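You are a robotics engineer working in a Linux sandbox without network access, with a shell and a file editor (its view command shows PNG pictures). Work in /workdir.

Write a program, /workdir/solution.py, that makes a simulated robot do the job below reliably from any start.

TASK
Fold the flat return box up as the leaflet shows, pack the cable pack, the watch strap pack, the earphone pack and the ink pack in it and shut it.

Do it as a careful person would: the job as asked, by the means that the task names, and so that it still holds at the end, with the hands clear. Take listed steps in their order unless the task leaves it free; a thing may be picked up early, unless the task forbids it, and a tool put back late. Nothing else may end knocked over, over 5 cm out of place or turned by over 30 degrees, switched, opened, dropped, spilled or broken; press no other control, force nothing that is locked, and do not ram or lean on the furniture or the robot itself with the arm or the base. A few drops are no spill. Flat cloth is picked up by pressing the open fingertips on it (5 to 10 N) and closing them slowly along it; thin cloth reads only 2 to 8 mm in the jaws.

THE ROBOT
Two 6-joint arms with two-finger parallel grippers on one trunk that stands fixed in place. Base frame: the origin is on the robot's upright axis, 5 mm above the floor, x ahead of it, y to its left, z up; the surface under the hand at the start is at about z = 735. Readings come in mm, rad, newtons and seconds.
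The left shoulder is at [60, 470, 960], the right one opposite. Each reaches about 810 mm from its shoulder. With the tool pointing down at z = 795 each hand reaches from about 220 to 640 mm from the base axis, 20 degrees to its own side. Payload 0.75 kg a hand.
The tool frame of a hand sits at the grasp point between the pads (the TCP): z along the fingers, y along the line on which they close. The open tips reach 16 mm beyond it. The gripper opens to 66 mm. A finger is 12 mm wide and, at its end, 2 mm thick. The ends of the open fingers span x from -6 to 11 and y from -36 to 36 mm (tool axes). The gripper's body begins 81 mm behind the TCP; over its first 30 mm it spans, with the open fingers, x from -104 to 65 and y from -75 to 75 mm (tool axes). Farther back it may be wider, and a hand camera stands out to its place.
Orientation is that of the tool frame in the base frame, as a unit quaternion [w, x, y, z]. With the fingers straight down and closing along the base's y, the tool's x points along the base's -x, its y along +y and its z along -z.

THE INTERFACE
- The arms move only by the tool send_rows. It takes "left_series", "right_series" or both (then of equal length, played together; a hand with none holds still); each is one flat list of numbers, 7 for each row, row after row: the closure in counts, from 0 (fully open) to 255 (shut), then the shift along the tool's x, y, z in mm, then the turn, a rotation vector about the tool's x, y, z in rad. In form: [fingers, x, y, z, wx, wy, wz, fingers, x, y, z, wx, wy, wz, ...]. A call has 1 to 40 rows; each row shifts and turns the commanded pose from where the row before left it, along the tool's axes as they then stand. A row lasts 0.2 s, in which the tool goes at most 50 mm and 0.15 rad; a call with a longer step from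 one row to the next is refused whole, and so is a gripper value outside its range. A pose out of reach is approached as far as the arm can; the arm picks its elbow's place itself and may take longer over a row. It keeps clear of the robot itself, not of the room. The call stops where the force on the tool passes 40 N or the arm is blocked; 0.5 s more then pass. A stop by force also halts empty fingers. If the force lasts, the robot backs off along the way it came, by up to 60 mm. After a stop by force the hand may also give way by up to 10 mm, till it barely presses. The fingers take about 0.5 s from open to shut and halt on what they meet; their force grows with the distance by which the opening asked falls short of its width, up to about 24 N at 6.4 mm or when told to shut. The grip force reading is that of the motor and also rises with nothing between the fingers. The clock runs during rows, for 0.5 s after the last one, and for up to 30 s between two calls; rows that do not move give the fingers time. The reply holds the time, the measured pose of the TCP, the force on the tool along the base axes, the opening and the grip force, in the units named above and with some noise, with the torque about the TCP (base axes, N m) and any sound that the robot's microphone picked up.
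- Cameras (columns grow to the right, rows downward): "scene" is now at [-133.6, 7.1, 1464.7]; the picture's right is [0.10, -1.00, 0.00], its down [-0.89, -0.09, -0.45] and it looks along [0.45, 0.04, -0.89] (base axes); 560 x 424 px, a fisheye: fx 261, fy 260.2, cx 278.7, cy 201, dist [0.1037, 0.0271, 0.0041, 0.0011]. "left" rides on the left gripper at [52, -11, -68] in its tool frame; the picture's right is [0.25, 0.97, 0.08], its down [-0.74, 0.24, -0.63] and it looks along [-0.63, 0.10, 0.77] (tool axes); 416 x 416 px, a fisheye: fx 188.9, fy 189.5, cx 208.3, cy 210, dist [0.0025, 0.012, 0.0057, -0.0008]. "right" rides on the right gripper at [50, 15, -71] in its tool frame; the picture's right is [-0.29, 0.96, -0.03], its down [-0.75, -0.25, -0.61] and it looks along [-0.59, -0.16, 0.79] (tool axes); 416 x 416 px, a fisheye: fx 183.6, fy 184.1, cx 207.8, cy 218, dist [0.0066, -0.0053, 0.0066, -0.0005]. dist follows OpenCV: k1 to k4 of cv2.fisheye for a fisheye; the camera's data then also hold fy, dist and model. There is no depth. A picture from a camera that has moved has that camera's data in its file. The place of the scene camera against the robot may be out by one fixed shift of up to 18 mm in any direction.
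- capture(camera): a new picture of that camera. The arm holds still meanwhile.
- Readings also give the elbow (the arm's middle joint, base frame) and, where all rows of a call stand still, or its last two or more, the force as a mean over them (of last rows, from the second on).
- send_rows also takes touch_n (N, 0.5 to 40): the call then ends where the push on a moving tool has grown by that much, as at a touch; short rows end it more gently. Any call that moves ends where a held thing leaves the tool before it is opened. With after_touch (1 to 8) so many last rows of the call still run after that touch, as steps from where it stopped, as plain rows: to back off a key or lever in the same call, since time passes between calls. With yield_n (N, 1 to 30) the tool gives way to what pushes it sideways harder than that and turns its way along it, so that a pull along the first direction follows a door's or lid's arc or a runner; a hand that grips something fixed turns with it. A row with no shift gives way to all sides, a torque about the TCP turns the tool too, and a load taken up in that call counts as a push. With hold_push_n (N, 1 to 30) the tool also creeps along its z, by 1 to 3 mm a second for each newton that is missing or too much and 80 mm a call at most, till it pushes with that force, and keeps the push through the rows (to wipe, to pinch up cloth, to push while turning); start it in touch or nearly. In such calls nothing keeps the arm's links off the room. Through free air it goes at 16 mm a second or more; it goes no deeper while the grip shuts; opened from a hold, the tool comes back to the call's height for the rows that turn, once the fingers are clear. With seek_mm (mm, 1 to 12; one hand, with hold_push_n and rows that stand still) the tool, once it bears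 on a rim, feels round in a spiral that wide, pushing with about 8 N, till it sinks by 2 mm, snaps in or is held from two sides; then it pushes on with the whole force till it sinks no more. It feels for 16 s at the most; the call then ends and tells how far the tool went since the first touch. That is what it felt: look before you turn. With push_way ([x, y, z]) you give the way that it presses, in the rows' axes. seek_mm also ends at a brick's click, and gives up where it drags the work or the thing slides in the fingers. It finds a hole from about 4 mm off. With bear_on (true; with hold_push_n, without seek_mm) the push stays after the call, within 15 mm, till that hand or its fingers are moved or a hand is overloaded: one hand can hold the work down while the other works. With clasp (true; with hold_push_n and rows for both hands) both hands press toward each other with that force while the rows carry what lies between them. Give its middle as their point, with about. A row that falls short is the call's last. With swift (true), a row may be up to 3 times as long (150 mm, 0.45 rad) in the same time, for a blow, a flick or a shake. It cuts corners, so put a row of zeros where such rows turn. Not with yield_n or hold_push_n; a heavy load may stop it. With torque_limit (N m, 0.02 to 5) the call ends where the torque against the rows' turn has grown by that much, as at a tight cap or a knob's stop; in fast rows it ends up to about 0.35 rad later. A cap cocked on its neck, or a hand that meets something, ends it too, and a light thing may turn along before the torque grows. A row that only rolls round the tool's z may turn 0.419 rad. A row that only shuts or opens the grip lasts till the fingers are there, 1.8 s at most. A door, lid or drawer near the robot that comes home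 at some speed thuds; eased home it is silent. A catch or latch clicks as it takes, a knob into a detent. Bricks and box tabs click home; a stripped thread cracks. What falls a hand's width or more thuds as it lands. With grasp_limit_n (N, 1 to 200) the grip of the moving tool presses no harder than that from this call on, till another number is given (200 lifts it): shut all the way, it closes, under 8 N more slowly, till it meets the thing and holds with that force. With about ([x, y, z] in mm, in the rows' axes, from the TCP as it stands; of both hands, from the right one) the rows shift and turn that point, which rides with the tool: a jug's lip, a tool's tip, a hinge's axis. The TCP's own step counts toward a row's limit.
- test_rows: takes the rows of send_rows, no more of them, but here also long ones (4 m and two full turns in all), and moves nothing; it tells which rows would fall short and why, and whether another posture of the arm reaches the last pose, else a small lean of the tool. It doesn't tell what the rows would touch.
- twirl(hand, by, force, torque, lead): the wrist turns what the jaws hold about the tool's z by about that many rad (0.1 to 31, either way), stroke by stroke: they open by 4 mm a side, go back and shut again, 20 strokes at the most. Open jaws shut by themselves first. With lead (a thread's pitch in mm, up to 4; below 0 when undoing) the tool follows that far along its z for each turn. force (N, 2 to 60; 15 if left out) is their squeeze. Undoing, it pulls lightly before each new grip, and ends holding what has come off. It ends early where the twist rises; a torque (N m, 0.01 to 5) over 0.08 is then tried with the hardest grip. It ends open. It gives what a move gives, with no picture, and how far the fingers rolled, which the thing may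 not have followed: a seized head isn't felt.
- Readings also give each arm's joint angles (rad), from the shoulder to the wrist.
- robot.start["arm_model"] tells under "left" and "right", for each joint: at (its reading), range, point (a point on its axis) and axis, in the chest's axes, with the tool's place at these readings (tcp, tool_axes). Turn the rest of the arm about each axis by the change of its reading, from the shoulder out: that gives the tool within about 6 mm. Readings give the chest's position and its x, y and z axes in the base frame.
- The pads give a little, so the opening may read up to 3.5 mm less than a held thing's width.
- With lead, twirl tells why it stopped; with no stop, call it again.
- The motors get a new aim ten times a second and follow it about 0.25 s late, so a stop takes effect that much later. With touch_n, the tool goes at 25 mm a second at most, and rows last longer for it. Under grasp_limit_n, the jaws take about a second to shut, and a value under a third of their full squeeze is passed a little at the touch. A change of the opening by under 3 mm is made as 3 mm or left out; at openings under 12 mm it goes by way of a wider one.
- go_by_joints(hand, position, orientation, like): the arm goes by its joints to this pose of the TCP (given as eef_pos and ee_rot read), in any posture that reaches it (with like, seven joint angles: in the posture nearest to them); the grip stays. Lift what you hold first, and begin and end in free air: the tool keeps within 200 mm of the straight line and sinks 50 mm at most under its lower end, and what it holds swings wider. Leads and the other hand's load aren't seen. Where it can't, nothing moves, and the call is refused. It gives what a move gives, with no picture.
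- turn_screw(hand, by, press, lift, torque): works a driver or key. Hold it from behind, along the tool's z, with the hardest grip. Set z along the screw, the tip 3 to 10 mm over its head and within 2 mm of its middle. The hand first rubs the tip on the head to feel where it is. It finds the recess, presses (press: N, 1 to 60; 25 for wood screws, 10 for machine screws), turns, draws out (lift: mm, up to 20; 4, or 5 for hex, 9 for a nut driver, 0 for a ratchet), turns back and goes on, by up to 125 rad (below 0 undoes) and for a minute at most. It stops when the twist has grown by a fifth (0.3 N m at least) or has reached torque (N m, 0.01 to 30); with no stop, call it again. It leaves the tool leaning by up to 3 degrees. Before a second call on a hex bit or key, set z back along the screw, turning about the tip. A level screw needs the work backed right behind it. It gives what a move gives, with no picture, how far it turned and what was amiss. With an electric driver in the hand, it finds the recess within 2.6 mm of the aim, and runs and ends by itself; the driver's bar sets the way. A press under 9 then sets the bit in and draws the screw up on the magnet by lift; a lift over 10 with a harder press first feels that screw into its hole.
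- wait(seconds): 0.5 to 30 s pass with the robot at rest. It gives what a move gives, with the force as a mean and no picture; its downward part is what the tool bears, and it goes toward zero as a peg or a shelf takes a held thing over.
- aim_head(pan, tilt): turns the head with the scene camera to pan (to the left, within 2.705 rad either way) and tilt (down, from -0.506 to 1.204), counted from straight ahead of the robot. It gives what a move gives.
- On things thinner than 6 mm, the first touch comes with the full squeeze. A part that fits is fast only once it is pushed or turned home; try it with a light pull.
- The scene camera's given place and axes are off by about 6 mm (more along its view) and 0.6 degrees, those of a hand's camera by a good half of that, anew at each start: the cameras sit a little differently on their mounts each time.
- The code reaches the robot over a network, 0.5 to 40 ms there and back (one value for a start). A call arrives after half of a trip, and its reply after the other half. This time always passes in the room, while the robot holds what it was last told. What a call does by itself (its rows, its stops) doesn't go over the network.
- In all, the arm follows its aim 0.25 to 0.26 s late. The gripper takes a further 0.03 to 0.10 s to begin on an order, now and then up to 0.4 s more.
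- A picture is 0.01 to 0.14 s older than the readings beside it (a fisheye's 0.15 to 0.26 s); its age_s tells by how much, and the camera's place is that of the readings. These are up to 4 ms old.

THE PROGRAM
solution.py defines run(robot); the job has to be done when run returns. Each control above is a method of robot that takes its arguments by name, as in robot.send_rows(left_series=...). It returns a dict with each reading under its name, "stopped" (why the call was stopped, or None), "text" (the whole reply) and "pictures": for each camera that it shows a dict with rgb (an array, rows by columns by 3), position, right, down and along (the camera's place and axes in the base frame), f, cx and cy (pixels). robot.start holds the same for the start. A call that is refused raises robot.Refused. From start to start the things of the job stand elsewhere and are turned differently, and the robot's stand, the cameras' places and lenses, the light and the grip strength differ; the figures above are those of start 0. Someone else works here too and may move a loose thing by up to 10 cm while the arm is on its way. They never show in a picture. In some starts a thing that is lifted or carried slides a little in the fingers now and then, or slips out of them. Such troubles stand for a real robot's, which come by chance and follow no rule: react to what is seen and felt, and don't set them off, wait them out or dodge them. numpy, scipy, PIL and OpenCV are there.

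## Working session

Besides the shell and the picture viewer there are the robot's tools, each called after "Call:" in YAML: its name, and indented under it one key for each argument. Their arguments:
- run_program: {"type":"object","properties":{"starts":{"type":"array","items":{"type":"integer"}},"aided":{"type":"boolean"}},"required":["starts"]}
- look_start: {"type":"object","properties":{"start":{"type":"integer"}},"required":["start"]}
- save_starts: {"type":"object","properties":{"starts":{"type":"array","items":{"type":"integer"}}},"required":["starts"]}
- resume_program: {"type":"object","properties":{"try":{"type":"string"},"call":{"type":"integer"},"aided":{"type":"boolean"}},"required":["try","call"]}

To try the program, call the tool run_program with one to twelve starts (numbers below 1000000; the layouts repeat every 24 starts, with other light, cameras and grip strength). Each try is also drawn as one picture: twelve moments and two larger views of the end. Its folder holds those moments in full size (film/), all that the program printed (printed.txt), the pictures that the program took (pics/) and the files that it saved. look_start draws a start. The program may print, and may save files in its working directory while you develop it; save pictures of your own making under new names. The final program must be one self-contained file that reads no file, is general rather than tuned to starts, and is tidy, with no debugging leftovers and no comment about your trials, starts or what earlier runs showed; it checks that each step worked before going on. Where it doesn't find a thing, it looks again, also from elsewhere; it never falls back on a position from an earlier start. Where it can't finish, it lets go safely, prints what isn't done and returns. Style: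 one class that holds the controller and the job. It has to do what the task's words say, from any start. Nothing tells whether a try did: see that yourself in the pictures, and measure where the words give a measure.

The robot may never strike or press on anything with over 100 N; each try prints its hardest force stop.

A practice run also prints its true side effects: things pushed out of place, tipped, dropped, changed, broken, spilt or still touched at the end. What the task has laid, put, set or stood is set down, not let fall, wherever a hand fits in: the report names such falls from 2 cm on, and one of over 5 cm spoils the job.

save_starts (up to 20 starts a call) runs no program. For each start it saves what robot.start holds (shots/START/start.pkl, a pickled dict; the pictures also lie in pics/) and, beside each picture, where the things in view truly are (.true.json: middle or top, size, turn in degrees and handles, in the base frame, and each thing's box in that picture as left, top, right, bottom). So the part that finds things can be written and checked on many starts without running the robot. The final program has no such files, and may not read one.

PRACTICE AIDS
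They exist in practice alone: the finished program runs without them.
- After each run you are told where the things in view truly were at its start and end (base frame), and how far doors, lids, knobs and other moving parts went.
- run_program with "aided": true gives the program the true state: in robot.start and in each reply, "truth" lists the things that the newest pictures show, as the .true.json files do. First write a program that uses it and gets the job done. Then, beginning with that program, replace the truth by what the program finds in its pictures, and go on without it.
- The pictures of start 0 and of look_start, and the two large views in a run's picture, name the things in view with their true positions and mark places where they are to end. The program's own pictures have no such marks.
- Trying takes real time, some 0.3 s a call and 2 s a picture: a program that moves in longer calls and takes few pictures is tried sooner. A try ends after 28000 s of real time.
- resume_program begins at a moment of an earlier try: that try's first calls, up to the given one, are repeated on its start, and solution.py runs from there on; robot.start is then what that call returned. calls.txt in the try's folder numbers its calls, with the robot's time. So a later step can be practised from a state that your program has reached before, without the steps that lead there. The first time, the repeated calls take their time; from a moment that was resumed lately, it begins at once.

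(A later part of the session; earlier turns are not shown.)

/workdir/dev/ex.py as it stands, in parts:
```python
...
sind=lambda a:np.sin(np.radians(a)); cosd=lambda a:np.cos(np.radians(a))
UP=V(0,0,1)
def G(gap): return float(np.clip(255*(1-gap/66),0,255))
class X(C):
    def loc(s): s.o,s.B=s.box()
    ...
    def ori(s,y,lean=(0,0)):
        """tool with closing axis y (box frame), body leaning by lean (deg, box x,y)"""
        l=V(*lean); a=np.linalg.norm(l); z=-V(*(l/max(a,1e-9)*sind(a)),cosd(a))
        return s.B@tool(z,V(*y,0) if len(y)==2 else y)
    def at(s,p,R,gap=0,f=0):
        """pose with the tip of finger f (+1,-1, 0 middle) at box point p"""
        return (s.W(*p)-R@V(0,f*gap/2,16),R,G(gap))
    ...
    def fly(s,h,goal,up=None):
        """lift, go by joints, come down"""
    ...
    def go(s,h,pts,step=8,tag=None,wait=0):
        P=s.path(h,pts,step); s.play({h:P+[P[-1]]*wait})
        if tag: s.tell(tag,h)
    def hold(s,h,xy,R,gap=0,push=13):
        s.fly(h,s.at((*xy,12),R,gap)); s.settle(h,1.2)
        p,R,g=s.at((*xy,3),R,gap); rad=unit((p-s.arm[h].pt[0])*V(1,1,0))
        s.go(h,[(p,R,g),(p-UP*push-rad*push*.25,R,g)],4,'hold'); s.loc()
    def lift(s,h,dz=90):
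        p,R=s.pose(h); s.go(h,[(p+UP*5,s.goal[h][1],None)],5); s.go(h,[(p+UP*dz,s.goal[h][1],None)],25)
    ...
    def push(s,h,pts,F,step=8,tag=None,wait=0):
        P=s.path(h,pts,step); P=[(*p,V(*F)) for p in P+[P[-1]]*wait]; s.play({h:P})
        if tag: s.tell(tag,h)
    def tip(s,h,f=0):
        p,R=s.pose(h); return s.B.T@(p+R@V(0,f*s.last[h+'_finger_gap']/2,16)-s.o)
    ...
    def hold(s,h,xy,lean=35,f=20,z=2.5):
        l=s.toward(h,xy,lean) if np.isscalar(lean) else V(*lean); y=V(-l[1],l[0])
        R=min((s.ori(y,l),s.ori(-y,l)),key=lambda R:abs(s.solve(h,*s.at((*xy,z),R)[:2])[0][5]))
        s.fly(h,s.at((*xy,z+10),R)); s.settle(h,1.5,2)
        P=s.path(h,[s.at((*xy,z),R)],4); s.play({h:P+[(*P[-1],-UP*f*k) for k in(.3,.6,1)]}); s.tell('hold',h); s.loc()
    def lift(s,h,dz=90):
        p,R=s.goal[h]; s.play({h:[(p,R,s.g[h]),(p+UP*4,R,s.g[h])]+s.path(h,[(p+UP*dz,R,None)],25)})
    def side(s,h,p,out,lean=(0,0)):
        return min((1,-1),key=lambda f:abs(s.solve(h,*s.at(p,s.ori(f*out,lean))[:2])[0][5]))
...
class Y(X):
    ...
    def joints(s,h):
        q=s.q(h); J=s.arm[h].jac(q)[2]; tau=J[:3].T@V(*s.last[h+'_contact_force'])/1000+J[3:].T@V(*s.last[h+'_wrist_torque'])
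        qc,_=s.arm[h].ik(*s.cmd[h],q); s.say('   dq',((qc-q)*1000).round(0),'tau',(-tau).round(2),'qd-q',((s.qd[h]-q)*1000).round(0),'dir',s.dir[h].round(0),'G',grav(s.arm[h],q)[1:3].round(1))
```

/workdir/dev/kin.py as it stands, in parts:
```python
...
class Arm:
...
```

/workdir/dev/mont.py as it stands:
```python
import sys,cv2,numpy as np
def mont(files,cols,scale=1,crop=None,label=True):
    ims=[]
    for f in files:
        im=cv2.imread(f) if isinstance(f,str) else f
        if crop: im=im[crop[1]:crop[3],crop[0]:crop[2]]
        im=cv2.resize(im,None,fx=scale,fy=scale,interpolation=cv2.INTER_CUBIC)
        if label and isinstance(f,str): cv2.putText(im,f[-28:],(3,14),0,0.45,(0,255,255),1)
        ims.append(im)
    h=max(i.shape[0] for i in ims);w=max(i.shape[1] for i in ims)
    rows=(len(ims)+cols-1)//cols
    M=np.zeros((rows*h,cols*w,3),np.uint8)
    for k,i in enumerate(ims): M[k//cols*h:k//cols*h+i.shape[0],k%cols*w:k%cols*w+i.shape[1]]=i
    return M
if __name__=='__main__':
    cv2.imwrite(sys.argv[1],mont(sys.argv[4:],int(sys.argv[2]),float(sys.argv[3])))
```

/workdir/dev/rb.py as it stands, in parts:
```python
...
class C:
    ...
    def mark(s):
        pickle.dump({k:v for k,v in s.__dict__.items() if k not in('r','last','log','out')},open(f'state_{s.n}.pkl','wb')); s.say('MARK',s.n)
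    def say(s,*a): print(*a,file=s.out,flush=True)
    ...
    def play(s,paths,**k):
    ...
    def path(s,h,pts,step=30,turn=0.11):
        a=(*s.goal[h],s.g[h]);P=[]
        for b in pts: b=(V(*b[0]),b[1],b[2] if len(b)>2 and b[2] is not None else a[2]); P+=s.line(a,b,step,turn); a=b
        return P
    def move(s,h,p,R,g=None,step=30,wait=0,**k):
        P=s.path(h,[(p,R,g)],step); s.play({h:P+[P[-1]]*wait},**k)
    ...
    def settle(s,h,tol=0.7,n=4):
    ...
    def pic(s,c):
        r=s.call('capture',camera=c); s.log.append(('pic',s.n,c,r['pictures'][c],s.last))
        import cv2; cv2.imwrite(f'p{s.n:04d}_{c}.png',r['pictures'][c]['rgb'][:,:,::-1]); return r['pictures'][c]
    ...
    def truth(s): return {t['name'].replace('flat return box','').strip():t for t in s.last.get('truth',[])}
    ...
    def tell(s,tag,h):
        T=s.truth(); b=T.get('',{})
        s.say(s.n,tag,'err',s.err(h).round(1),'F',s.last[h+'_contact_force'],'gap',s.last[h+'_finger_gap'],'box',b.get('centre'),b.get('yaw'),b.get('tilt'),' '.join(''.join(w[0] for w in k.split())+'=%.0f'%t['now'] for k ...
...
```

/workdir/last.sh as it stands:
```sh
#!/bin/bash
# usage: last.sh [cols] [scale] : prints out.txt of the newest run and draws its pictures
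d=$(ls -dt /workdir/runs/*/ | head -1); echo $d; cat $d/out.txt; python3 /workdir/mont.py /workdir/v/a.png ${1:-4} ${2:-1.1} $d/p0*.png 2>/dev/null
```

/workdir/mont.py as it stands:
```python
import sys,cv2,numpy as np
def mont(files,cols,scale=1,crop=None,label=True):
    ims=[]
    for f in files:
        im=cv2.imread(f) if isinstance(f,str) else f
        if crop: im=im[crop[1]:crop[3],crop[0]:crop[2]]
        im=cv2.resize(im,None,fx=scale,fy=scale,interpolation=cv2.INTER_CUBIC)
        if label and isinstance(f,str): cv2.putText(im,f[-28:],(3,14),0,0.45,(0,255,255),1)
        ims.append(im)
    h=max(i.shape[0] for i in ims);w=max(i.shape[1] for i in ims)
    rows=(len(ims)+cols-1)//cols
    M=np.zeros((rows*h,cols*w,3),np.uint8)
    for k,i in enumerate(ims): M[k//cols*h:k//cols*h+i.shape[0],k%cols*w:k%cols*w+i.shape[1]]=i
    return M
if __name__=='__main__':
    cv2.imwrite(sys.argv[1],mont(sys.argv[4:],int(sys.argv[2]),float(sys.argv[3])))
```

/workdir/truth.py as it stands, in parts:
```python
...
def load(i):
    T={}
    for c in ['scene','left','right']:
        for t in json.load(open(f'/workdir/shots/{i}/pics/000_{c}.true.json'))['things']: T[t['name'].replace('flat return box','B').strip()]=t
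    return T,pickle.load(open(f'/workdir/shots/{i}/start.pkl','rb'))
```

```bash
cd /workdir && ./last.sh 3 1 | sed 's/lbe.*//'
```

```text
/workdir/runs/031_start4/
103 dn err [-0.1  0.1 -0. ] F [-2.6, 7.0, 5.6] gap 66.1 box [363.0, -168.0, 736.0] -165.0 0 
   tip [   0.38 -168.27   -0.3 ]
[[ -1.97  -0.81  -0.7   16.62  -6.22   4.86]
 [ -2.38   1.95 -10.45   1.93  -4.2   -7.36]] [1.08 0.97 1.04 0.02 1.02 1.37]
in [   0.43 -162.77   -0.3 ] 0.0 -0.0
   dq [ 10.   9.   3.  17. -23.  -6.] tau [ 0.94  2.68 -1.59  0.39 -2.79  0.  ] qd-q [ -0.  -7.  15.  -3. -10.  -2.] dir [ 1.  1. -1. -1.  0.  1.] G [8.9 3.3]
pre [   0.38 -162.25   -0.17] 0.0 -0.0
   dq [ 24.  -4. -13.  24. -35.  -1.] tau [ 2.05  0.59 -3.79  0.89 -3.9   0.04] qd-q [  2.  -7.  15.  -7. -14.   3.] dir [ 1.  1. -1. -1.  1.  1.] G [8.9 3.3]
a1 [   0.49 -160.49   -0.28] 0.1 -0.1
   dq [ 24. -51. -14.  22. -23.   0.] tau [ 1.36 -2.52 -1.53  0.56 -0.44  0.06] qd-q [  1. -10.  14.  -9.  -2.   4.] dir [ 1. -1. -1. -1.  1.  1.] G [8.9 3.3]
a2 [   0.49 -160.49   -0.28] 0.1 -0.1
   dq [ 24. -54. -14.  22. -20.   0.] tau [ 1.59 -3.1  -1.79  0.62 -0.36  0.06] qd-q [  1. -13.  14.  -9.   1.   4.] dir [ 1. -1. -1. -1.  1.  1.] G [8.9 3.3]
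a3 [   0.57 -160.51   -0.28] 0.1 -0.1
   dq [ 24. -56. -15.  22. -17.   0.] tau [ 1.58 -2.94 -1.8   0.62 -0.42  0.1 ] qd-q [  1. -15.  13.  -9.   4.   4.] dir [ 1. -1. -1. -1.  1.  1.] G [8.9 3.3]
a4 [   0.48 -160.19    6.2 ] 3.2 1.0
   dq [ 24. -48. -14.  22. -25.   1.] tau [ 1.57 -4.45 -4.63  0.64 -2.32  0.06] qd-q [ 1. -7. 14. -9. -4.  5.] dir [ 1. -1. -1. -1.  1.  1.] G [8.9 3.3]
a6 [   0.25 -159.89    9.95] 3.3 3.3
   dq [ 25. -48. -13.  22. -27.   1.] tau [ 1.95 -3.77 -4.42  0.71 -2.45  0.05] qd-q [ 2. -7. 15. -9. -6.  5.] dir [ 1. -1. -1. -1.  1.  1.] G [8.9 3.3]
a8 [   0.26 -157.99   17.84] 3.6 8.0
   dq [ 24. -37. -17.  22. -25.   0.] tau [ 2.14 -2.42 -3.66  0.73 -2.36  0.06] qd-q [  1.   4.  12. -10.  -4.   4.] dir [ 1. -1. -1. -1.  1.  1.] G [8.9 3.4]
a10 [   0.28 -156.82   21.78] 4.3 9.7
   dq [ 24. -38. -12.  22. -28.   1.] tau [ 1.36 -2.68 -3.52  0.55 -2.15  0.05] qd-q [  1.   3.  16. -10.  -7.   5.] dir [ 1. -1. -1. -1.  1.  1.] G [8.9 3.4]
a13 [   0.36 -154.81   26.48] 5.4 11.9
   dq [ 24. -38. -11.  22. -23.   0.] tau [ 1.91 -2.08 -3.17  0.66 -2.09  0.02] qd-q [  1.   2.  17. -10.  -2.   4.] dir [ 1. -1. -1. -1.  1.  1.] G [8.9 3.4]
a16 [   0.48 -153.31   30.69] 7.2 12.9
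   dq [ 24. -36. -10.  22. -21.   1.] tau [ 1.64 -2.   -3.09  0.64 -2.05  0.07] qd-q [  0.   1.  17. -10.  -0.   5.] dir [ 1. -1. -1. -1.  1.  1.] G [8.9 3.4]
a20 [   0.35 -149.9    38.48] 11.9 13.7
   dq [ 24. -33.  -2.  21. -22.   0.] tau [ 1.79 -1.91 -2.59  0.66 -1.63  0.06] qd-q [  1.   1.  23. -11.  -2.   4.] dir [ 1. -1. -1. -1.  1.  1.] G [8.9 3.4]
a24 [   0.73 -147.14   44.35] 15.4 13.7
   dq [ 23.  -1.  -2.  20. -19.   2.] tau [ 1.22 -1.08 -3.12  0.54 -2.46  0.06] qd-q [ -0.   1.  22. -12.   2.   6.] dir [ 1.  0. -1. -1.  1.  1.] G [9.  3.5]
a28 [   0.98 -147.63   44.02] 15.4 13.1
   dq [ 22.   8. -14.  18.  -8.   3.] tau [ 1.22 -0.94 -3.01  0.49 -2.48  0.05] qd-q [  1.  -3.   7. -12.  10.   7.] dir [ 1.  1. -1. -1.  1.  1.] G [9.  3.5]
a32 [   1.1  -146.01   46.7 ] 17.3 13.2
   dq [ 22.  -1.  -2.  15. -19.   3.] tau [ 0.46 -1.62 -3.56  0.3  -2.8   0.05] qd-q [  2. -13.  17. -14.  -2.   7.] dir [ 1.  1. -1. -1.  1.  1.] G [9.  3.5]
a36 [   1.43 -142.96   51.45] 18.4 11.7
   dq [ 20.   1.  -3.  13. -17.   3.] tau [ 0.54 -0.84 -2.1   0.15 -1.7  -0.02] qd-q [  2. -13.  14. -14.  -1.   7.] dir [ 1.  1. -1. -1.  1.  1.] G [9.1 3.5]
a40 [  11.86 -135.66   56.  ] 2.4 -1.3
   dq [ -0.   8. -16.   9.   4.   6.] tau [-0.37 -1.31 -2.14 -0.05 -1.54 -0.01] qd-q [-16.  -6.  -1. -17.  18.  10.] dir [ 1.  1. -1. -1.  1.  1.] G [9.1 3.5]
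```

```bash
cd /workdir && cat > solution.py <<'E'
import sys; sys.path.insert(0,'/workdir/dev')
from ex import *
def run(robot):
    s=Y(robot,state=('027_start4',97)); h='left'; s.pic('scene'); s.loc()
    hinge=V(0,-69,0); out=V(0,-1,0); L=95; pre=7
    f=s.side(h,hinge,out); P=lambda r,z,t=-1:s.at(hinge+out*r+UP*z,s.ori(f*out,out[:2]*t),66,f)
    P=lambda r,z,t=4:s.at(hinge+out*r+UP*z,s.ori(f*out,out[:2]*t),66,f)
    s.fly(h,P(L+4,6)); s.settle(h,1,2); s.pic(h)
    s.push(h,[P(L+4,-.5)],-UP*2,3,'dn'); z=s.tip(h,f)[2]; o=s.B@out
    def rep(t):
        T=s.truth(); s.say(t,s.tip(h,f),T['front wall']['now'],T['wall top']['now'],T['']['centre'],s.B.T@s.last[h+'_contact_force'])
    s.play({h:[P(L+3,z+.5),P(L,z+.5),(*P(L,z+.5),-o*4),(*P(L,z+.5),-o*6),(*P(L,z),-o*6-UP*5)]}); rep('in')
    L=(s.tip(h,f)-hinge)@out
    for T in ((8,12,16),(20,24,28),(32,36,40),(44,48)):
        s.play({h:[(*P(L,z+t/15,t),-o*pre) for t in T]}); rep('t%d'%T[-1])
    s.pic(h)
    for d in (2,4,7,10):
        s.play({h:[(*P(L-d,z+3,48),-o*pre)]}); rep('d%d'%d)
    s.pic(h); s.mark()
E
```

```text
(no output)
```

Call:
resume_program:
  try: "027_start4"
  call: 97
  aided: true

```text
start 4: the program ran to its end; ended at 229 s after 17 calls; force stops 0; side effects: flat box is still touched; flat box inner is still touched; picture: runs/032_start4/film.png
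truly, at the start (base frame, mm): flat return box middle [315.0, -120.0, 736.0], turned -89.0 degrees; cable pack middle [302.0, 94.0, 747.0], turned -144.0 degrees; flat return box inside top [317.0, -120.0, 737.0], turned -89.0 degrees; watch strap pack middle [304.0, 173.0, 747.0], turned -143.0 degrees; earphone pack middle [401.0, 96.0, 748.0], turned 105.0 degrees; ink pack middle [413.0, 186.0, 748.0], turned 105.0 degrees; flat return box back wall middle [407.0, -119.0, 736.0], turned to -0.0 degrees (shut 90.0, open 0.0); flat return box right side middle [317.0, -229.0, 736.0], turned to 0.0 degrees (shut 90.0, open 0.0); flat return box front wall middle [223.0, -121.0, 736.0], turned to -0.0 degrees (shut 90.0, open 0.0); flat return box left side middle [314.0, -11.0, 736.0], turned to 0.0 degrees (shut 90.0, open 0.0); flat return box wall top middle [198.0, -122.0, 736.0], turned to -0.0 degrees (shut 90.0, open 0.0); flat return box right back ear middle [408.0, -227.0, 736.0], turned to 0.0 degrees (shut 90.0, open 0.0); flat return box right front ear middle [223.0, -230.0, 736.0], turned to -0.0 degrees (shut 90.0, open 0.0); flat return box left back ear middle [405.0, -10.0, 736.0], turned to 0.0 degrees (shut 90.0, open 0.0); flat return box inner wall middle [172.0, -122.0, 736.0], turned to 0.0 degrees (shut 90.0, open 0.0); flat return box left front ear middle [219.0, -12.0, 736.0], turned to -0.0 degrees (shut 90.0, open 0.0)
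truly, at the end (base frame, mm): flat return box middle [365.0, -171.0, 736.0], turned -165.0 degrees; cable pack middle [302.0, 94.0, 747.0], turned -144.0 degrees; flat return box inside top [365.0, -173.0, 737.0], turned -165.0 degrees; watch strap pack middle [304.0, 173.0, 747.0], turned -143.0 degrees; earphone pack middle [401.0, 96.0, 748.0], turned 105.0 degrees; ink pack middle [413.0, 186.0, 748.0], turned 105.0 degrees; flat return box inner wall middle [328.0, -33.0, 737.0], turned to 0.6 degrees (shut 90.0, open 0.0); flat return box wall top middle [334.0, -57.0, 736.0], turned to 0.7 degrees (shut 90.0, open 0.0); flat return box front wall middle [341.0, -82.0, 736.0], turned to 0.2 degrees (shut 90.0, open 0.0); flat return box back wall middle [389.0, -260.0, 736.0], turned to 0.0 degrees (shut 90.0, open 0.0); flat return box right side middle [277.0, -195.0, 758.0], turned to 77.5 degrees (shut 90.0, open 0.0); flat return box left side middle [456.0, -147.0, 757.0], turned to 69.0 degrees (shut 90.0, open 0.0); flat return box right front ear middle [285.0, -121.0, 764.0], turned to 83.4 degrees (shut 90.0, open 0.0); flat return box left front ear middle [413.0, -87.0, 767.0], turned to 83.7 degrees (shut 90.0, open 0.0); flat return box left back ear middle [480.0, -234.0, 757.0], turned to -0.9 degrees (shut 90.0, open 0.0); flat return box right back ear middle [293.0, -284.0, 756.0], turned to -15.9 degrees (shut 90.0, open 0.0)
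truly, parts that move: flat return box back wall turns from 90 (shut) to 0 (open) degrees: -0 at the start, -0 to -0 on the way, 0 at the end; flat return box right side turns from 90 (shut) to 0 (open) degrees: 0 at the start, 0 to 77.6 on the way, 77.5 at the end; flat return box front wall turns from 90 (shut) to 0 (open) degrees: -0 at the start, -0 to 2.8 on the way, 0.2 at the end; flat return box left side turns from 90 (shut) to 0 (open) degrees: 0 at the start, 0 to 69 on the way, 69 at the end; flat return box wall top turns from 90 (shut) to 0 (open) degrees: -0 at the start, -0 to 1.1 on the way, 0.7 at the end; flat return box right back ear turns from 90 (shut) to 0 (open) degrees: 0 at the start, -16 to 0 on the way, -15.9 at the end; flat return box right front ear turns from 90 (shut) to 0 (open) degrees: -0 at the start, -0 to 83.4 on the way, 83.4 at the end; flat return box left back ear turns from 90 (shut) to 0 (open) degrees: 0 at the start, -0.9 to 0 on the way, -0.9 at the end
```

```bash
cd /workdir && ./last.sh 3 1 | sed 's/lbe.*//'
```

```text
/workdir/runs/032_start4/
103 dn err [-0.1  1.  -0.3] F [-2.4, 5.4, 5.5] gap 66.1 box [363.0, -168.0, 736.0] -165.0 0 
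in [   2.39 -163.09   -0.3 ] 0.0 -0.0 [363.0, -168.0, 736.0] [  1.29 -11.87   7.2 ]
t16 [   2.2  -162.35    0.13] 0.2 -0.0 [364.0, -169.0, 736.0] [-1.06 -2.72 -2.8 ]
t28 [   1.95 -162.28    1.89] 1.2 -0.0 [364.0, -169.0, 736.0] [-0.   -1.14 -3.  ]
t40 [   1.52 -162.42    5.47] 2.7 0.8 [364.0, -169.0, 736.0] [-0.05 -0.92 -3.8 ]
t48 [   1.19 -162.61    5.62] 2.8 1.0 [364.0, -169.0, 736.0] [ 0.22 -1.82 -2.  ]
d2 [   1.24 -162.38    4.79] 2.0 1.1 [364.0, -169.0, 736.0] [ 1.92 -8.83  1.9 ]
d4 [   1.26 -162.31    1.92] 0.3 1.1 [364.0, -169.0, 736.0] [  1.21 -10.29   3.  ]
d7 [   0.82 -161.61    1.14] 0.1 0.8 [364.0, -170.0, 736.0] [  2.58 -15.86   5.4 ]
d10 [  -0.19 -159.92    1.18] 0.2 0.7 [365.0, -171.0, 736.0] [  3.37 -18.25   7.4 ]
MARK 114
```

```bash
cd /workdir && cat > solution.py <<'E'
import sys; sys.path.insert(0,'/workdir/dev')
from ex import *
def run(robot):
    s=Y(robot,state=('032_start4',114)); h='left'; s.pic('scene'); s.loc()
    hinge=V(0,-69,0); out=V(0,-1,0); L=93.5; pre=7
    f=s.side(h,hinge,out)
    P=lambda r,z,t=4:s.at(hinge+out*r+UP*z,s.ori(f*out,out[:2]*t),66,f); o=s.B@out
    def rep(t):
        T=s.truth(); a=np.cumsum([T[k]['now'] for k in('front wall','wall top','inner wall')]); l=V(45.2,6.5,44.6); s.loc()
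        s.say(t,s.tip(h,f),'corner',V(-69-l@cosd(a)-1.5*sind(a[2]),1.5+l@sind(a)-1.5*cosd(a[2])),a,T['']['centre'],s.B.T@s.last[h+'_contact_force'])
    rad=lambda a:o*cosd(a)+UP*sind(a)
    rep('0')
    for a in (4,8,12,16,20,24,28,32,36,40,45,50):
        r=L-a/8
        s.play({h:[(*P(r*cosd(a),r*sind(a),45),-rad(a)*pre+min(a/8,3)*rad(a+90))]}); rep('a%d'%a)
        if a in(12,32,50): s.pic(h)
    s.mark()
E
```

```text
(no output)
```

Call:
resume_program:
  try: "032_start4"
  call: 114
  aided: true

```text
start 4: the program ran to its end; ended at 238 s after 16 calls; force stops 0; side effects: flat box is still touched; picture: runs/033_start4/film.png
truly, at the start (base frame, mm): flat return box middle [315.0, -120.0, 736.0], turned -89.0 degrees; cable pack middle [302.0, 94.0, 747.0], turned -144.0 degrees; flat return box inside top [317.0, -120.0, 737.0], turned -89.0 degrees; watch strap pack middle [304.0, 173.0, 747.0], turned -143.0 degrees; earphone pack middle [401.0, 96.0, 748.0], turned 105.0 degrees; ink pack middle [413.0, 186.0, 748.0], turned 105.0 degrees; flat return box back wall middle [407.0, -119.0, 736.0], turned to -0.0 degrees (shut 90.0, open 0.0); flat return box right side middle [317.0, -229.0, 736.0], turned to 0.0 degrees (shut 90.0, open 0.0); flat return box front wall middle [223.0, -121.0, 736.0], turned to -0.0 degrees (shut 90.0, open 0.0); flat return box left side middle [314.0, -11.0, 736.0], turned to 0.0 degrees (shut 90.0, open 0.0); flat return box wall top middle [198.0, -122.0, 736.0], turned to -0.0 degrees (shut 90.0, open 0.0); flat return box right back ear middle [408.0, -227.0, 736.0], turned to 0.0 degrees (shut 90.0, open 0.0); flat return box right front ear middle [223.0, -230.0, 736.0],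 turned to -0.0 degrees (shut 90.0, open 0.0); flat return box left back ear middle [405.0, -10.0, 736.0], turned to 0.0 degrees (shut 90.0, open 0.0); flat return box inner wall middle [172.0, -122.0, 736.0], turned to 0.0 degrees (shut 90.0, open 0.0); flat return box left front ear middle [219.0, -12.0, 736.0], turned to -0.0 degrees (shut 90.0, open 0.0)
truly, at the end (base frame, mm): flat return box middle [365.0, -171.0, 736.0], turned -165.0 degrees; cable pack middle [302.0, 94.0, 747.0], turned -144.0 degrees; flat return box inside top [365.0, -173.0, 737.0], turned -165.0 degrees; watch strap pack middle [304.0, 173.0, 747.0], turned -143.0 degrees; earphone pack middle [401.0, 96.0, 748.0], turned 105.0 degrees; ink pack middle [413.0, 186.0, 748.0], turned 105.0 degrees; flat return box back wall middle [389.0, -260.0, 736.0], turned to 0.0 degrees (shut 90.0, open 0.0); flat return box right side middle [277.0, -195.0, 758.0], turned to 77.5 degrees (shut 90.0, open 0.0); flat return box left side middle [456.0, -147.0, 757.0], turned to 69.0 degrees (shut 90.0, open 0.0); flat return box wall top middle [334.0, -58.0, 736.0], turned to 0.8 degrees (shut 90.0, open 0.0); flat return box front wall middle [341.0, -83.0, 736.0], turned to 0.0 degrees (shut 90.0, open 0.0); flat return box right front ear middle [286.0, -121.0, 764.0], turned to 83.4 degrees (shut 90.0, open 0.0); flat return box inner wall middle [328.0, -33.0, 737.0], turned to 1.0 degrees (shut 90.0, open 0.0); flat return box left front ear middle [413.0, -87.0, 767.0], turned to 83.7 degrees (shut 90.0, open 0.0); flat return box left back ear middle [480.0, -235.0, 757.0], turned to -0.9 degrees (shut 90.0, open 0.0); flat return box right back ear middle [294.0, -284.0, 756.0], turned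 to -15.9 degrees (shut 90.0, open 0.0)
truly, parts that move: flat return box back wall turns from 90 (shut) to 0 (open) degrees: -0 at the start, -0 to -0 on the way, 0 at the end; flat return box right side turns from 90 (shut) to 0 (open) degrees: 0 at the start, 0 to 77.6 on the way, 77.5 at the end; flat return box front wall turns from 90 (shut) to 0 (open) degrees: -0 at the start, -0 to 5.2 on the way, 0 at the end; flat return box left side turns from 90 (shut) to 0 (open) degrees: 0 at the start, 0 to 69 on the way, 69 at the end; flat return box wall top turns from 90 (shut) to 0 (open) degrees: -0 at the start, -0 to 3.6 on the way, 0.8 at the end; flat return box right back ear turns from 90 (shut) to 0 (open) degrees: 0 at the start, -16 to 0 on the way, -15.9 at the end; flat return box right front ear turns from 90 (shut) to 0 (open) degrees: -0 at the start, -0 to 83.4 on the way, 83.4 at the end; flat return box left back ear turns from 90 (shut) to 0 (open) degrees: 0 at the start, -0.9 to 0 on the way, -0.9 at the end
```

```bash
cd /workdir && ./last.sh 4 1 | sed 's/lbe.*//'
```

```text
/workdir/runs/033_start4/
0 [   1.79 -163.2     1.12] corner [-165.32    1.43] [0.2 0.9 1.5] [365.0, -171.0, 736.0] [  3.09 -18.13   7.2 ]
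a4 [   1.66 -163.16    8.19] corner [-165.05    8.74] [3.7 5.4 6.7] [365.0, -171.0, 736.0] [ 0.15 -4.81 -1.8 ]
a8 [   1.79 -162.34   13.89] corner [-164.4    14.24] [ 5.2  8.8 11.8] [365.0, -171.0, 736.0] [ 0.42 -6.12 -1.5 ]
a12 [   4.47 -153.92   26.94] corner [-165.32    1.49] [0.  0.8 1.8] [365.0, -171.0, 736.0] [-0.68 -0.23 -2.6 ]
a16 [   4.31 -152.58   33.21] corner [-165.32    1.49] [0.  0.8 1.8] [365.0, -171.0, 736.0] [ 0.3   0.33 -2.5 ]
a20 [   3.69 -150.52   39.31] corner [-165.32    1.49] [0.  0.8 1.8] [365.0, -171.0, 736.0] [ 0.09  0.7  -1.7 ]
a24 [   3.84 -148.56   44.42] corner [-165.32    1.49] [0.  0.8 1.8] [365.0, -171.0, 736.0] [-0.08 -0.29 -0.9 ]
a28 [   3.22 -145.79   48.48] corner [-165.32    1.49] [0.  0.8 1.8] [365.0, -171.0, 736.0] [-0.11  0.75 -2.2 ]
a32 [   4.18 -143.04   51.86] corner [-165.32    1.49] [0.  0.8 1.8] [365.0, -171.0, 736.0] [ 0.12  0.07 -1.9 ]
a36 [   4.91 -140.05   54.89] corner [-165.32    1.49] [0.  0.8 1.8] [365.0, -171.0, 736.0] [-0.71 -0.33 -2.1 ]
a40 [   4.31 -136.23   59.02] corner [-165.32    1.49] [0.  0.8 1.8] [365.0, -171.0, 736.0] [ 0.1   0.39 -2.2 ]
a45 [   5.82 -131.17   61.63] corner [-165.32    1.49] [0.  0.8 1.8] [365.0, -171.0, 736.0] [ 0.43 -3.02  2.3 ]
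a50 [   5.16 -125.63   65.05] corner [-165.32    1.49] [0.  0.8 1.8] [365.0, -171.0, 736.0] [ 1.26 -4.17  2.1 ]
MARK 130
```

```bash
cd /workdir && cat >> dev/ex.py <<'E'
    def chain(s,t,h,f):
        T=s.truth(); g=lambda k:T.get(k,{}).get('now',np.nan); a=np.array([g(k) for k in('front wall','wall top','inner wall')]); b=T.get('',{})
        s.say(s.n,t,s.tip(h,f).round(1),'chain',a,'sides',g('left side'),g('right side'),'ears',g('left front ear'),g('right front ear'),b.get('centre'),b.get('yaw'),b.get('tilt'),(s.B.T@s.last[h+'_contact_force']).round(0),s.last[h+'_finger_gap'])
E
cat > solution.py <<'E'
import sys; sys.path.insert(0,'/workdir/dev')
from ex import *
def run(robot):
    s=Y(robot,state=('026_start4',94)); h='left'; r='right'; s.pic('scene'); s.loc()
    out=V(1,0,0); p=(92,20,22); f=s.side(r,p,out,out[:2]*12); R=s.ori(f*out,(12,15)); s.fly(r,s.at(p,R,30)); s.move(r,*s.goal[r],255,wait=2); s.tell('grip',r)
    p0,R0=s.goal[r]; s.move(r,p0+UP*32-s.B@out*2,R0,step=10); s.tell('up',r)
    hinge=V(0,-69,0); out=V(0,-1,0); f=s.side(h,hinge,out)
    P=lambda r,z,t=40:s.at(hinge+out*r+UP*z,s.ori(f*out,out[:2]*t),66,f)
    s.fly(h,P(106,8)); s.settle(h,1,2); s.pic(h); s.go(h,[P(104,3),P(86,3)],5); s.chain('under',h,f); s.pic(h)
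    s.move(r,p0,R0,step=10); s.move(r,p0,R0,G(30),wait=1); s.chain('down',h,f); s.lift(r,60); s.hold(r,(0,10),(0,40),18); s.chain('held',h,f); s.mark()
    for a in (10,20,30,40,50,65,80,90):
        s.go(h,[P(82*cosd(a),1.5+82*sind(a),40-a/4)]); s.chain(a,h,f)
    s.pic(h); s.mark()
    for b in (15,30,45,60,75,90):
        s.go(h,[P(-38*sind(b),47+38*cosd(b),18-b/5)]); s.chain(b,h,f)
        if b%30==0: s.pic(h)
    s.mark()
E
```

```text
(no output)
```

Call:
resume_program:
  try: "026_start4"
  call: 94
  aided: true

```text
start 4: the program ran to its end; ended at 259 s after 37 calls; force stops 0; side effects: flat box is still touched; picture: runs/034_start4/film.png
truly, at the start (base frame, mm): flat return box middle [315.0, -120.0, 736.0], turned -89.0 degrees; cable pack middle [302.0, 94.0, 747.0], turned -144.0 degrees; flat return box inside top [317.0, -120.0, 737.0], turned -89.0 degrees; watch strap pack middle [304.0, 173.0, 747.0], turned -143.0 degrees; earphone pack middle [401.0, 96.0, 748.0], turned 105.0 degrees; ink pack middle [413.0, 186.0, 748.0], turned 105.0 degrees; flat return box back wall middle [407.0, -119.0, 736.0], turned to -0.0 degrees (shut 90.0, open 0.0); flat return box right side middle [317.0, -229.0, 736.0], turned to 0.0 degrees (shut 90.0, open 0.0); flat return box front wall middle [223.0, -121.0, 736.0], turned to -0.0 degrees (shut 90.0, open 0.0); flat return box left side middle [314.0, -11.0, 736.0], turned to 0.0 degrees (shut 90.0, open 0.0); flat return box wall top middle [198.0, -122.0, 736.0], turned to -0.0 degrees (shut 90.0, open 0.0); flat return box right back ear middle [408.0, -227.0, 736.0], turned to 0.0 degrees (shut 90.0, open 0.0); flat return box right front ear middle [223.0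, -230.0, 736.0], turned to -0.0 degrees (shut 90.0, open 0.0); flat return box left back ear middle [405.0, -10.0, 736.0], turned to 0.0 degrees (shut 90.0, open 0.0); flat return box inner wall middle [172.0, -122.0, 736.0], turned to 0.0 degrees (shut 90.0, open 0.0); flat return box left front ear middle [219.0, -12.0, 736.0], turned to -0.0 degrees (shut 90.0, open 0.0)
truly, at the end (base frame, mm): flat return box middle [363.0, -173.0, 736.0], turned -168.0 degrees; cable pack middle [302.0, 94.0, 747.0], turned -144.0 degrees; flat return box inside top [363.0, -175.0, 737.0], turned -168.0 degrees; watch strap pack middle [304.0, 173.0, 747.0], turned -143.0 degrees; earphone pack middle [401.0, 96.0, 748.0], turned 105.0 degrees; ink pack middle [413.0, 186.0, 748.0], turned 105.0 degrees; flat return box back wall middle [383.0, -263.0, 736.0], turned to 0.0 degrees (shut 90.0, open 0.0); flat return box right side middle [273.0, -193.0, 758.0], turned to 76.7 degrees (shut 90.0, open 0.0); flat return box left side middle [455.0, -153.0, 757.0], turned to 68.5 degrees (shut 90.0, open 0.0); flat return box front wall middle [344.0, -88.0, 750.0], turned to 37.7 degrees (shut 90.0, open 0.0); flat return box right front ear middle [285.0, -120.0, 764.0], turned to 83.5 degrees (shut 90.0, open 0.0); flat return box left front ear middle [415.0, -91.0, 767.0], turned to 83.9 degrees (shut 90.0, open 0.0); flat return box left back ear middle [475.0, -242.0, 757.0], turned to -0.9 degrees (shut 90.0, open 0.0); flat return box wall top middle [340.0, -68.0, 766.0], turned to 0.8 degrees (shut 90.0, open 0.0); flat return box right back ear middle [286.0, -282.0, 756.0], turned to -15.9 degrees (shut 90.0, open 0.0); flat return box inner wall middle [335.0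, -49.0, 782.0], turned to 1.0 degrees (shut 90.0, open 0.0)
truly, parts that move: flat return box back wall turns from 90 (shut) to 0 (open) degrees: -0 at the start, -0 to 0.5 on the way, 0 at the end; flat return box right side turns from 90 (shut) to 0 (open) degrees: 0 at the start, 0 to 78.2 on the way, 76.7 at the end; flat return box front wall turns from 90 (shut) to 0 (open) degrees: -0 at the start, -0 to 78.5 on the way, 37.7 at the end; flat return box left side turns from 90 (shut) to 0 (open) degrees: 0 at the start, 0 to 69 on the way, 68.5 at the end; flat return box wall top turns from 90 (shut) to 0 (open) degrees: -0 at the start, -0 to 8.3 on the way, 0.8 at the end; flat return box right back ear turns from 90 (shut) to 0 (open) degrees: 0 at the start, -16 to 0 on the way, -15.9 at the end; flat return box right front ear turns from 90 (shut) to 0 (open) degrees: -0 at the start, -0 to 86.3 on the way, 83.5 at the end; flat return box left back ear turns from 90 (shut) to 0 (open) degrees: 0 at the start, -0.9 to 0 on the way, -0.9 at the end
```

```bash
cd /workdir && rm $(ls -dt runs/*/ | head -1)/p0*scene.png; ./last.sh 3 1 | sed 's/lbe.*//'
```

```text
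/workdir/runs/034_start4/
98 grip err [ 2.7  0.4 -1.2] F [2.2, 0.8, 1.5] gap 1.7 box [366.0, -171.0, 736.0] -167.0 0 lfe=84 ls=69 rbe=-16 rfe=83 rs=78
99 up err [-0.3 -1.4 -0.7] F [-0.5, -0.4, -3.3] gap 1.7 box [364.0, -173.0, 756.0] -167.0 9 lfe=84 ls=69 rbe=-16 rfe=83 rs=70
104 under [  -1.2 -156.1    1. ] chain [ 0. -0. -0.] sides nan 69.9 ears 83.7 83.4 [364.0, -174.0, 756.0] -167.0 9 [ 1. -3.  2.] 66.1
107 down [  -1.3 -155.6    1. ] chain [2.6 1.1 0.8] sides nan 77.6 ears 83.7 83.4 [363.0, -172.0, 737.0] -168.0 1 [ 2. -4.  3.] 66.1
113 hold err [-1.   0.3  1.1] F [-0.1, 2.8, 19.6] gap 0.0 box [363.0, -173.0, 736.0] -168.0 0 fw=4 iw=1 
113 held [   5.2 -159.3    1. ] chain [3.5 1.3 1. ] sides 69.0 77.5 ears 83.7 83.4 [363.0, -173.0, 736.0] -168.0 0 [ 0. -3.  2.] 66.1
MARK 113
114 10 [   3.2 -153.2   11.4] chain [8.7 4.6 3.8] sides 69.0 77.5 ears 83.7 83.4 [363.0, -173.0, 736.0] -168.0 0 [ 4. -6.  2.] 66.1
115 20 [   2.9 -149.2   24.2] chain [14.6  7.4  6.2] sides 69.0 77.5 ears 83.7 83.4 [363.0, -173.0, 736.0] -168.0 0 [-0. -0. -5.] 66.1
116 30 [   3.3 -143.    38.5] chain [23.8  8.3  7. ] sides 69.0 77.5 ears 83.7 83.4 [363.0, -173.0, 736.0] -168.0 0 [ 2. -5. -1.] 66.1
117 40 [   3.  -135.1   49.4] chain [32.2  8.3  7. ] sides 69.0 77.5 ears 83.7 83.4 [363.0, -173.0, 736.0] -168.0 0 [ 1. -7.  0.] 66.1
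118 50 [   3.4 -125.9   59.9] chain [41.3  8.3  7. ] sides 69.0 77.5 ears 83.7 83.4 [363.0, -173.0, 736.0] -168.0 0 [ 1. -6. -1.] 66.1
119 65 [   3.2 -105.8   70.1] chain [57.   8.1  6.8] sides 69.0 77.5 ears 83.7 83.4 [363.0, -173.0, 736.0] -168.0 0 [ 1. -9.  1.] 66.1
120 80 [  3.3 -85.3  77.4] chain [73.5  7.5  6.3] sides 69.0 77.1 ears 83.7 84.9 [363.0, -173.0, 736.0] -168.0 0 [  2. -10.   0.] 66.1
unreachable left [ 353.71 -131.69  843.18] 75.4 [1.1  1.19 0.33 0.07 1.31 1.34]
121 90 [  4.3 -80.1  76.6] chain [78.5  5.7  4.8] sides 68.7 76.8 ears 84.8 86.3 [363.0, -173.0, 736.0] -168.0 0 [ 0. -6.  0.] 66.1
MARK 122
unreachable left [ 354.91 -137.01  842.69] 80.9 [1.1  1.09 0.44 0.06 1.28 1.35]
unreachable left [ 356.1  -142.34  842.2 ] 81.7 [1.11 1.06 0.44 0.05 1.3  1.35]
123 15 [ 13.4 -82.3 120. ] chain [37.7  0.8  1. ] sides 68.5 76.7 ears 83.9 83.6 [363.0, -173.0, 736.0] -168.0 0 [-3.  8. -1.] 66.1
unreachable left [ 357.24 -147.4   839.56] 85.6 [1.11 1.05 0.44 0.04 1.32 1.36]
unreachable left [ 358.38 -152.46  836.92] 90.3 [1.12 1.04 0.44 0.04 1.33 1.36]
124 30 [ 18.1 -88.6 129.1] chain [37.7  0.8  1. ] sides 68.5 76.7 ears 83.9 83.5 [363.0, -173.0, 736.0] -168.0 0 [-3.  9. -0.] 66.1
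unreachable left [ 359.37 -156.86  833.13] 96.3 [1.12 1.04 0.44 0.03 1.35 1.37]
unreachable left [ 360.36 -161.25  829.34] 102.7 [1.12 1.04 0.44 0.02 1.37 1.37]
126 45 [ 21.7 -93.8 145.5] chain [37.7  0.8  1. ] sides 68.5 76.7 ears 83.9 83.5 [363.0, -173.0, 736.0] -168.0 0 [ 1. -6. -1.] 66.1
unreachable left [ 361.14 -164.72  824.6 ] 109.7 [1.13 1.04 0.44 0.02 1.38 1.37]
unreachable left [ 361.92 -168.18  819.86] 116.8 [1.13 1.04 0.44 0.01 1.4  1.38]
127 60 [ 22.5 -98.7 145.8] chain [37.7  0.8  1. ] sides 68.5 76.7 ears 83.9 83.5 [363.0, -173.0, 736.0] -168.0 0 [-1.  1.  1.] 66.1
unreachable left [ 362.44 -170.5   814.45] 123.9 [1.13 1.04 0.44 0.01 1.42 1.38]
unreachable left [ 362.96 -172.83  809.04] 131.1 [ 1.13  1.03  0.44 -0.    1.43  1.38]
129 75 [  25.7 -104.7  140.8] chain [37.7  0.8  1. ] sides 68.5 76.7 ears 83.9 83.5 [363.0, -173.0, 736.0] -168.0 0 [-1.  8.  1.] 66.1
unreachable left [ 363.2  -173.89  803.27] 137.9 [ 1.13  1.03  0.44 -0.01  1.45  1.38]
unreachable left [ 363.44 -174.95  797.5 ] 144.7 [ 1.14  1.03  0.44 -0.01  1.46  1.39]
130 90 [  27.2 -111.3  149.7] chain [37.7  0.8  1. ] sides 68.5 76.7 ears 83.9 83.5 [363.0, -173.0, 736.0] -168.0 0 [-0. -2. -0.] 66.1
MARK 131
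```

View /workdir/v/a.png

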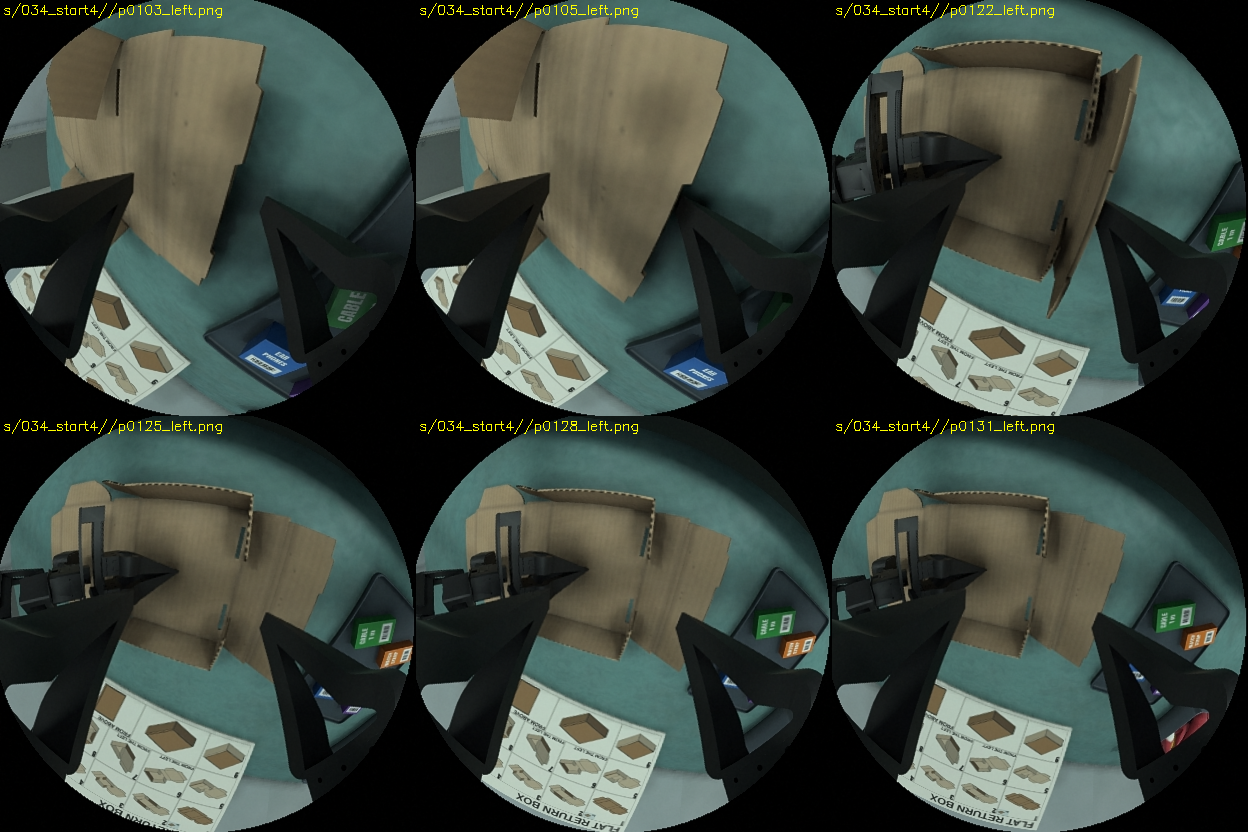

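```bash
cd /workdir && cat t7.py truth.py; python3 t7.py; python3 - <<'E'
import sys,pickle; sys.path.insert(0,'dev')
from kin import *
s=pickle.load(open('shots/4/start.pkl','rb')); a=Arm(s,'left'); print(a.range); p,R,P,A=a.chain(np.zeros(6)); print(p,R,P,A)
E
```

```text
import sys; sys.path.insert(0,'dev')
from truth import *; from geo import *; from mont import mont; from flatfit import HALF
from kin import *
I=[]
S=4.2
for i in range(24):
    T,d=load(i); z=T['B']['centre'][2]
    yy,xx=np.meshgrid(np.arange(620,-760,-S),np.arange(1050,80,-S)); g=np.stack([xx,yy,0*xx+z],-1); best=None
    for c in('scene','left','right'):
        p=d['pictures'][c]; X=(g-p['position'])@camR(p); m=projc(p,X).astype(np.float32); im=cv2.remap(p['rgb'][:,:,::-1],m,None,1)
        if best is None: best=im
        else: k=(cv2.erode(best.max(2),np.ones((5,5)))<48)&(im.max(2)>best.max(2)); best[k]=im[k]
    im=cv2.convertScaleAbs(best,alpha=1.5); px=lambda x,y:(int((620-y)/S),int((1050-x)/S))
    for sg in(1,-1): cv2.circle(im,px(60,470*sg),int(600/S),(0,255,255),1)
    cv2.polylines(im,[np.array([px(380+y,-x) for x,y in HALF]+[px(380+y,x) for x,y in HALF[::-1]])],True,(0,0,255))
    cv2.putText(im,str(i),(3,15),0,.6,(255,255,255),2); I.append(im)
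cv2.imwrite('v/a.png',mont(I,6))
import json,pickle,numpy as np
def load(i):
    T={}
    for c in ['scene','left','right']:
        for t in json.load(open(f'/workdir/shots/{i}/pics/000_{c}.true.json'))['things']: T[t['name'].replace('flat return box','B').strip()]=t
    return T,pickle.load(open(f'/workdir/shots/{i}/start.pkl','rb'))
[[-3.05  3.05]
 [-1.82  1.22]
 [ 0.03  3.11]
 [-3.05  3.05]
 [-1.83  2.2 ]
 [-3.05  3.05]]
[ 119.44  469.95 1759.96] [[ 1.  0. -0.]
 [-0.  1.  0.]
 [ 0. -0.  1.]] [[  60.    470.    912.1 ]
 [  60.    470.    960.2 ]
 [ 119.52  470.03 1260.24]
 [ 119.59  470.   1460.3 ]
 [ 119.57  470.03 1560.22]
 [ 119.56  469.98 1664.94]] [[ 0.  0. -1.]
 [-0.  1.  0.]
 [-0.  1.  0.]
 [ 0.  0. -1.]
 [-0.  1. -0.]
 [ 0. -0. -1.]]
```

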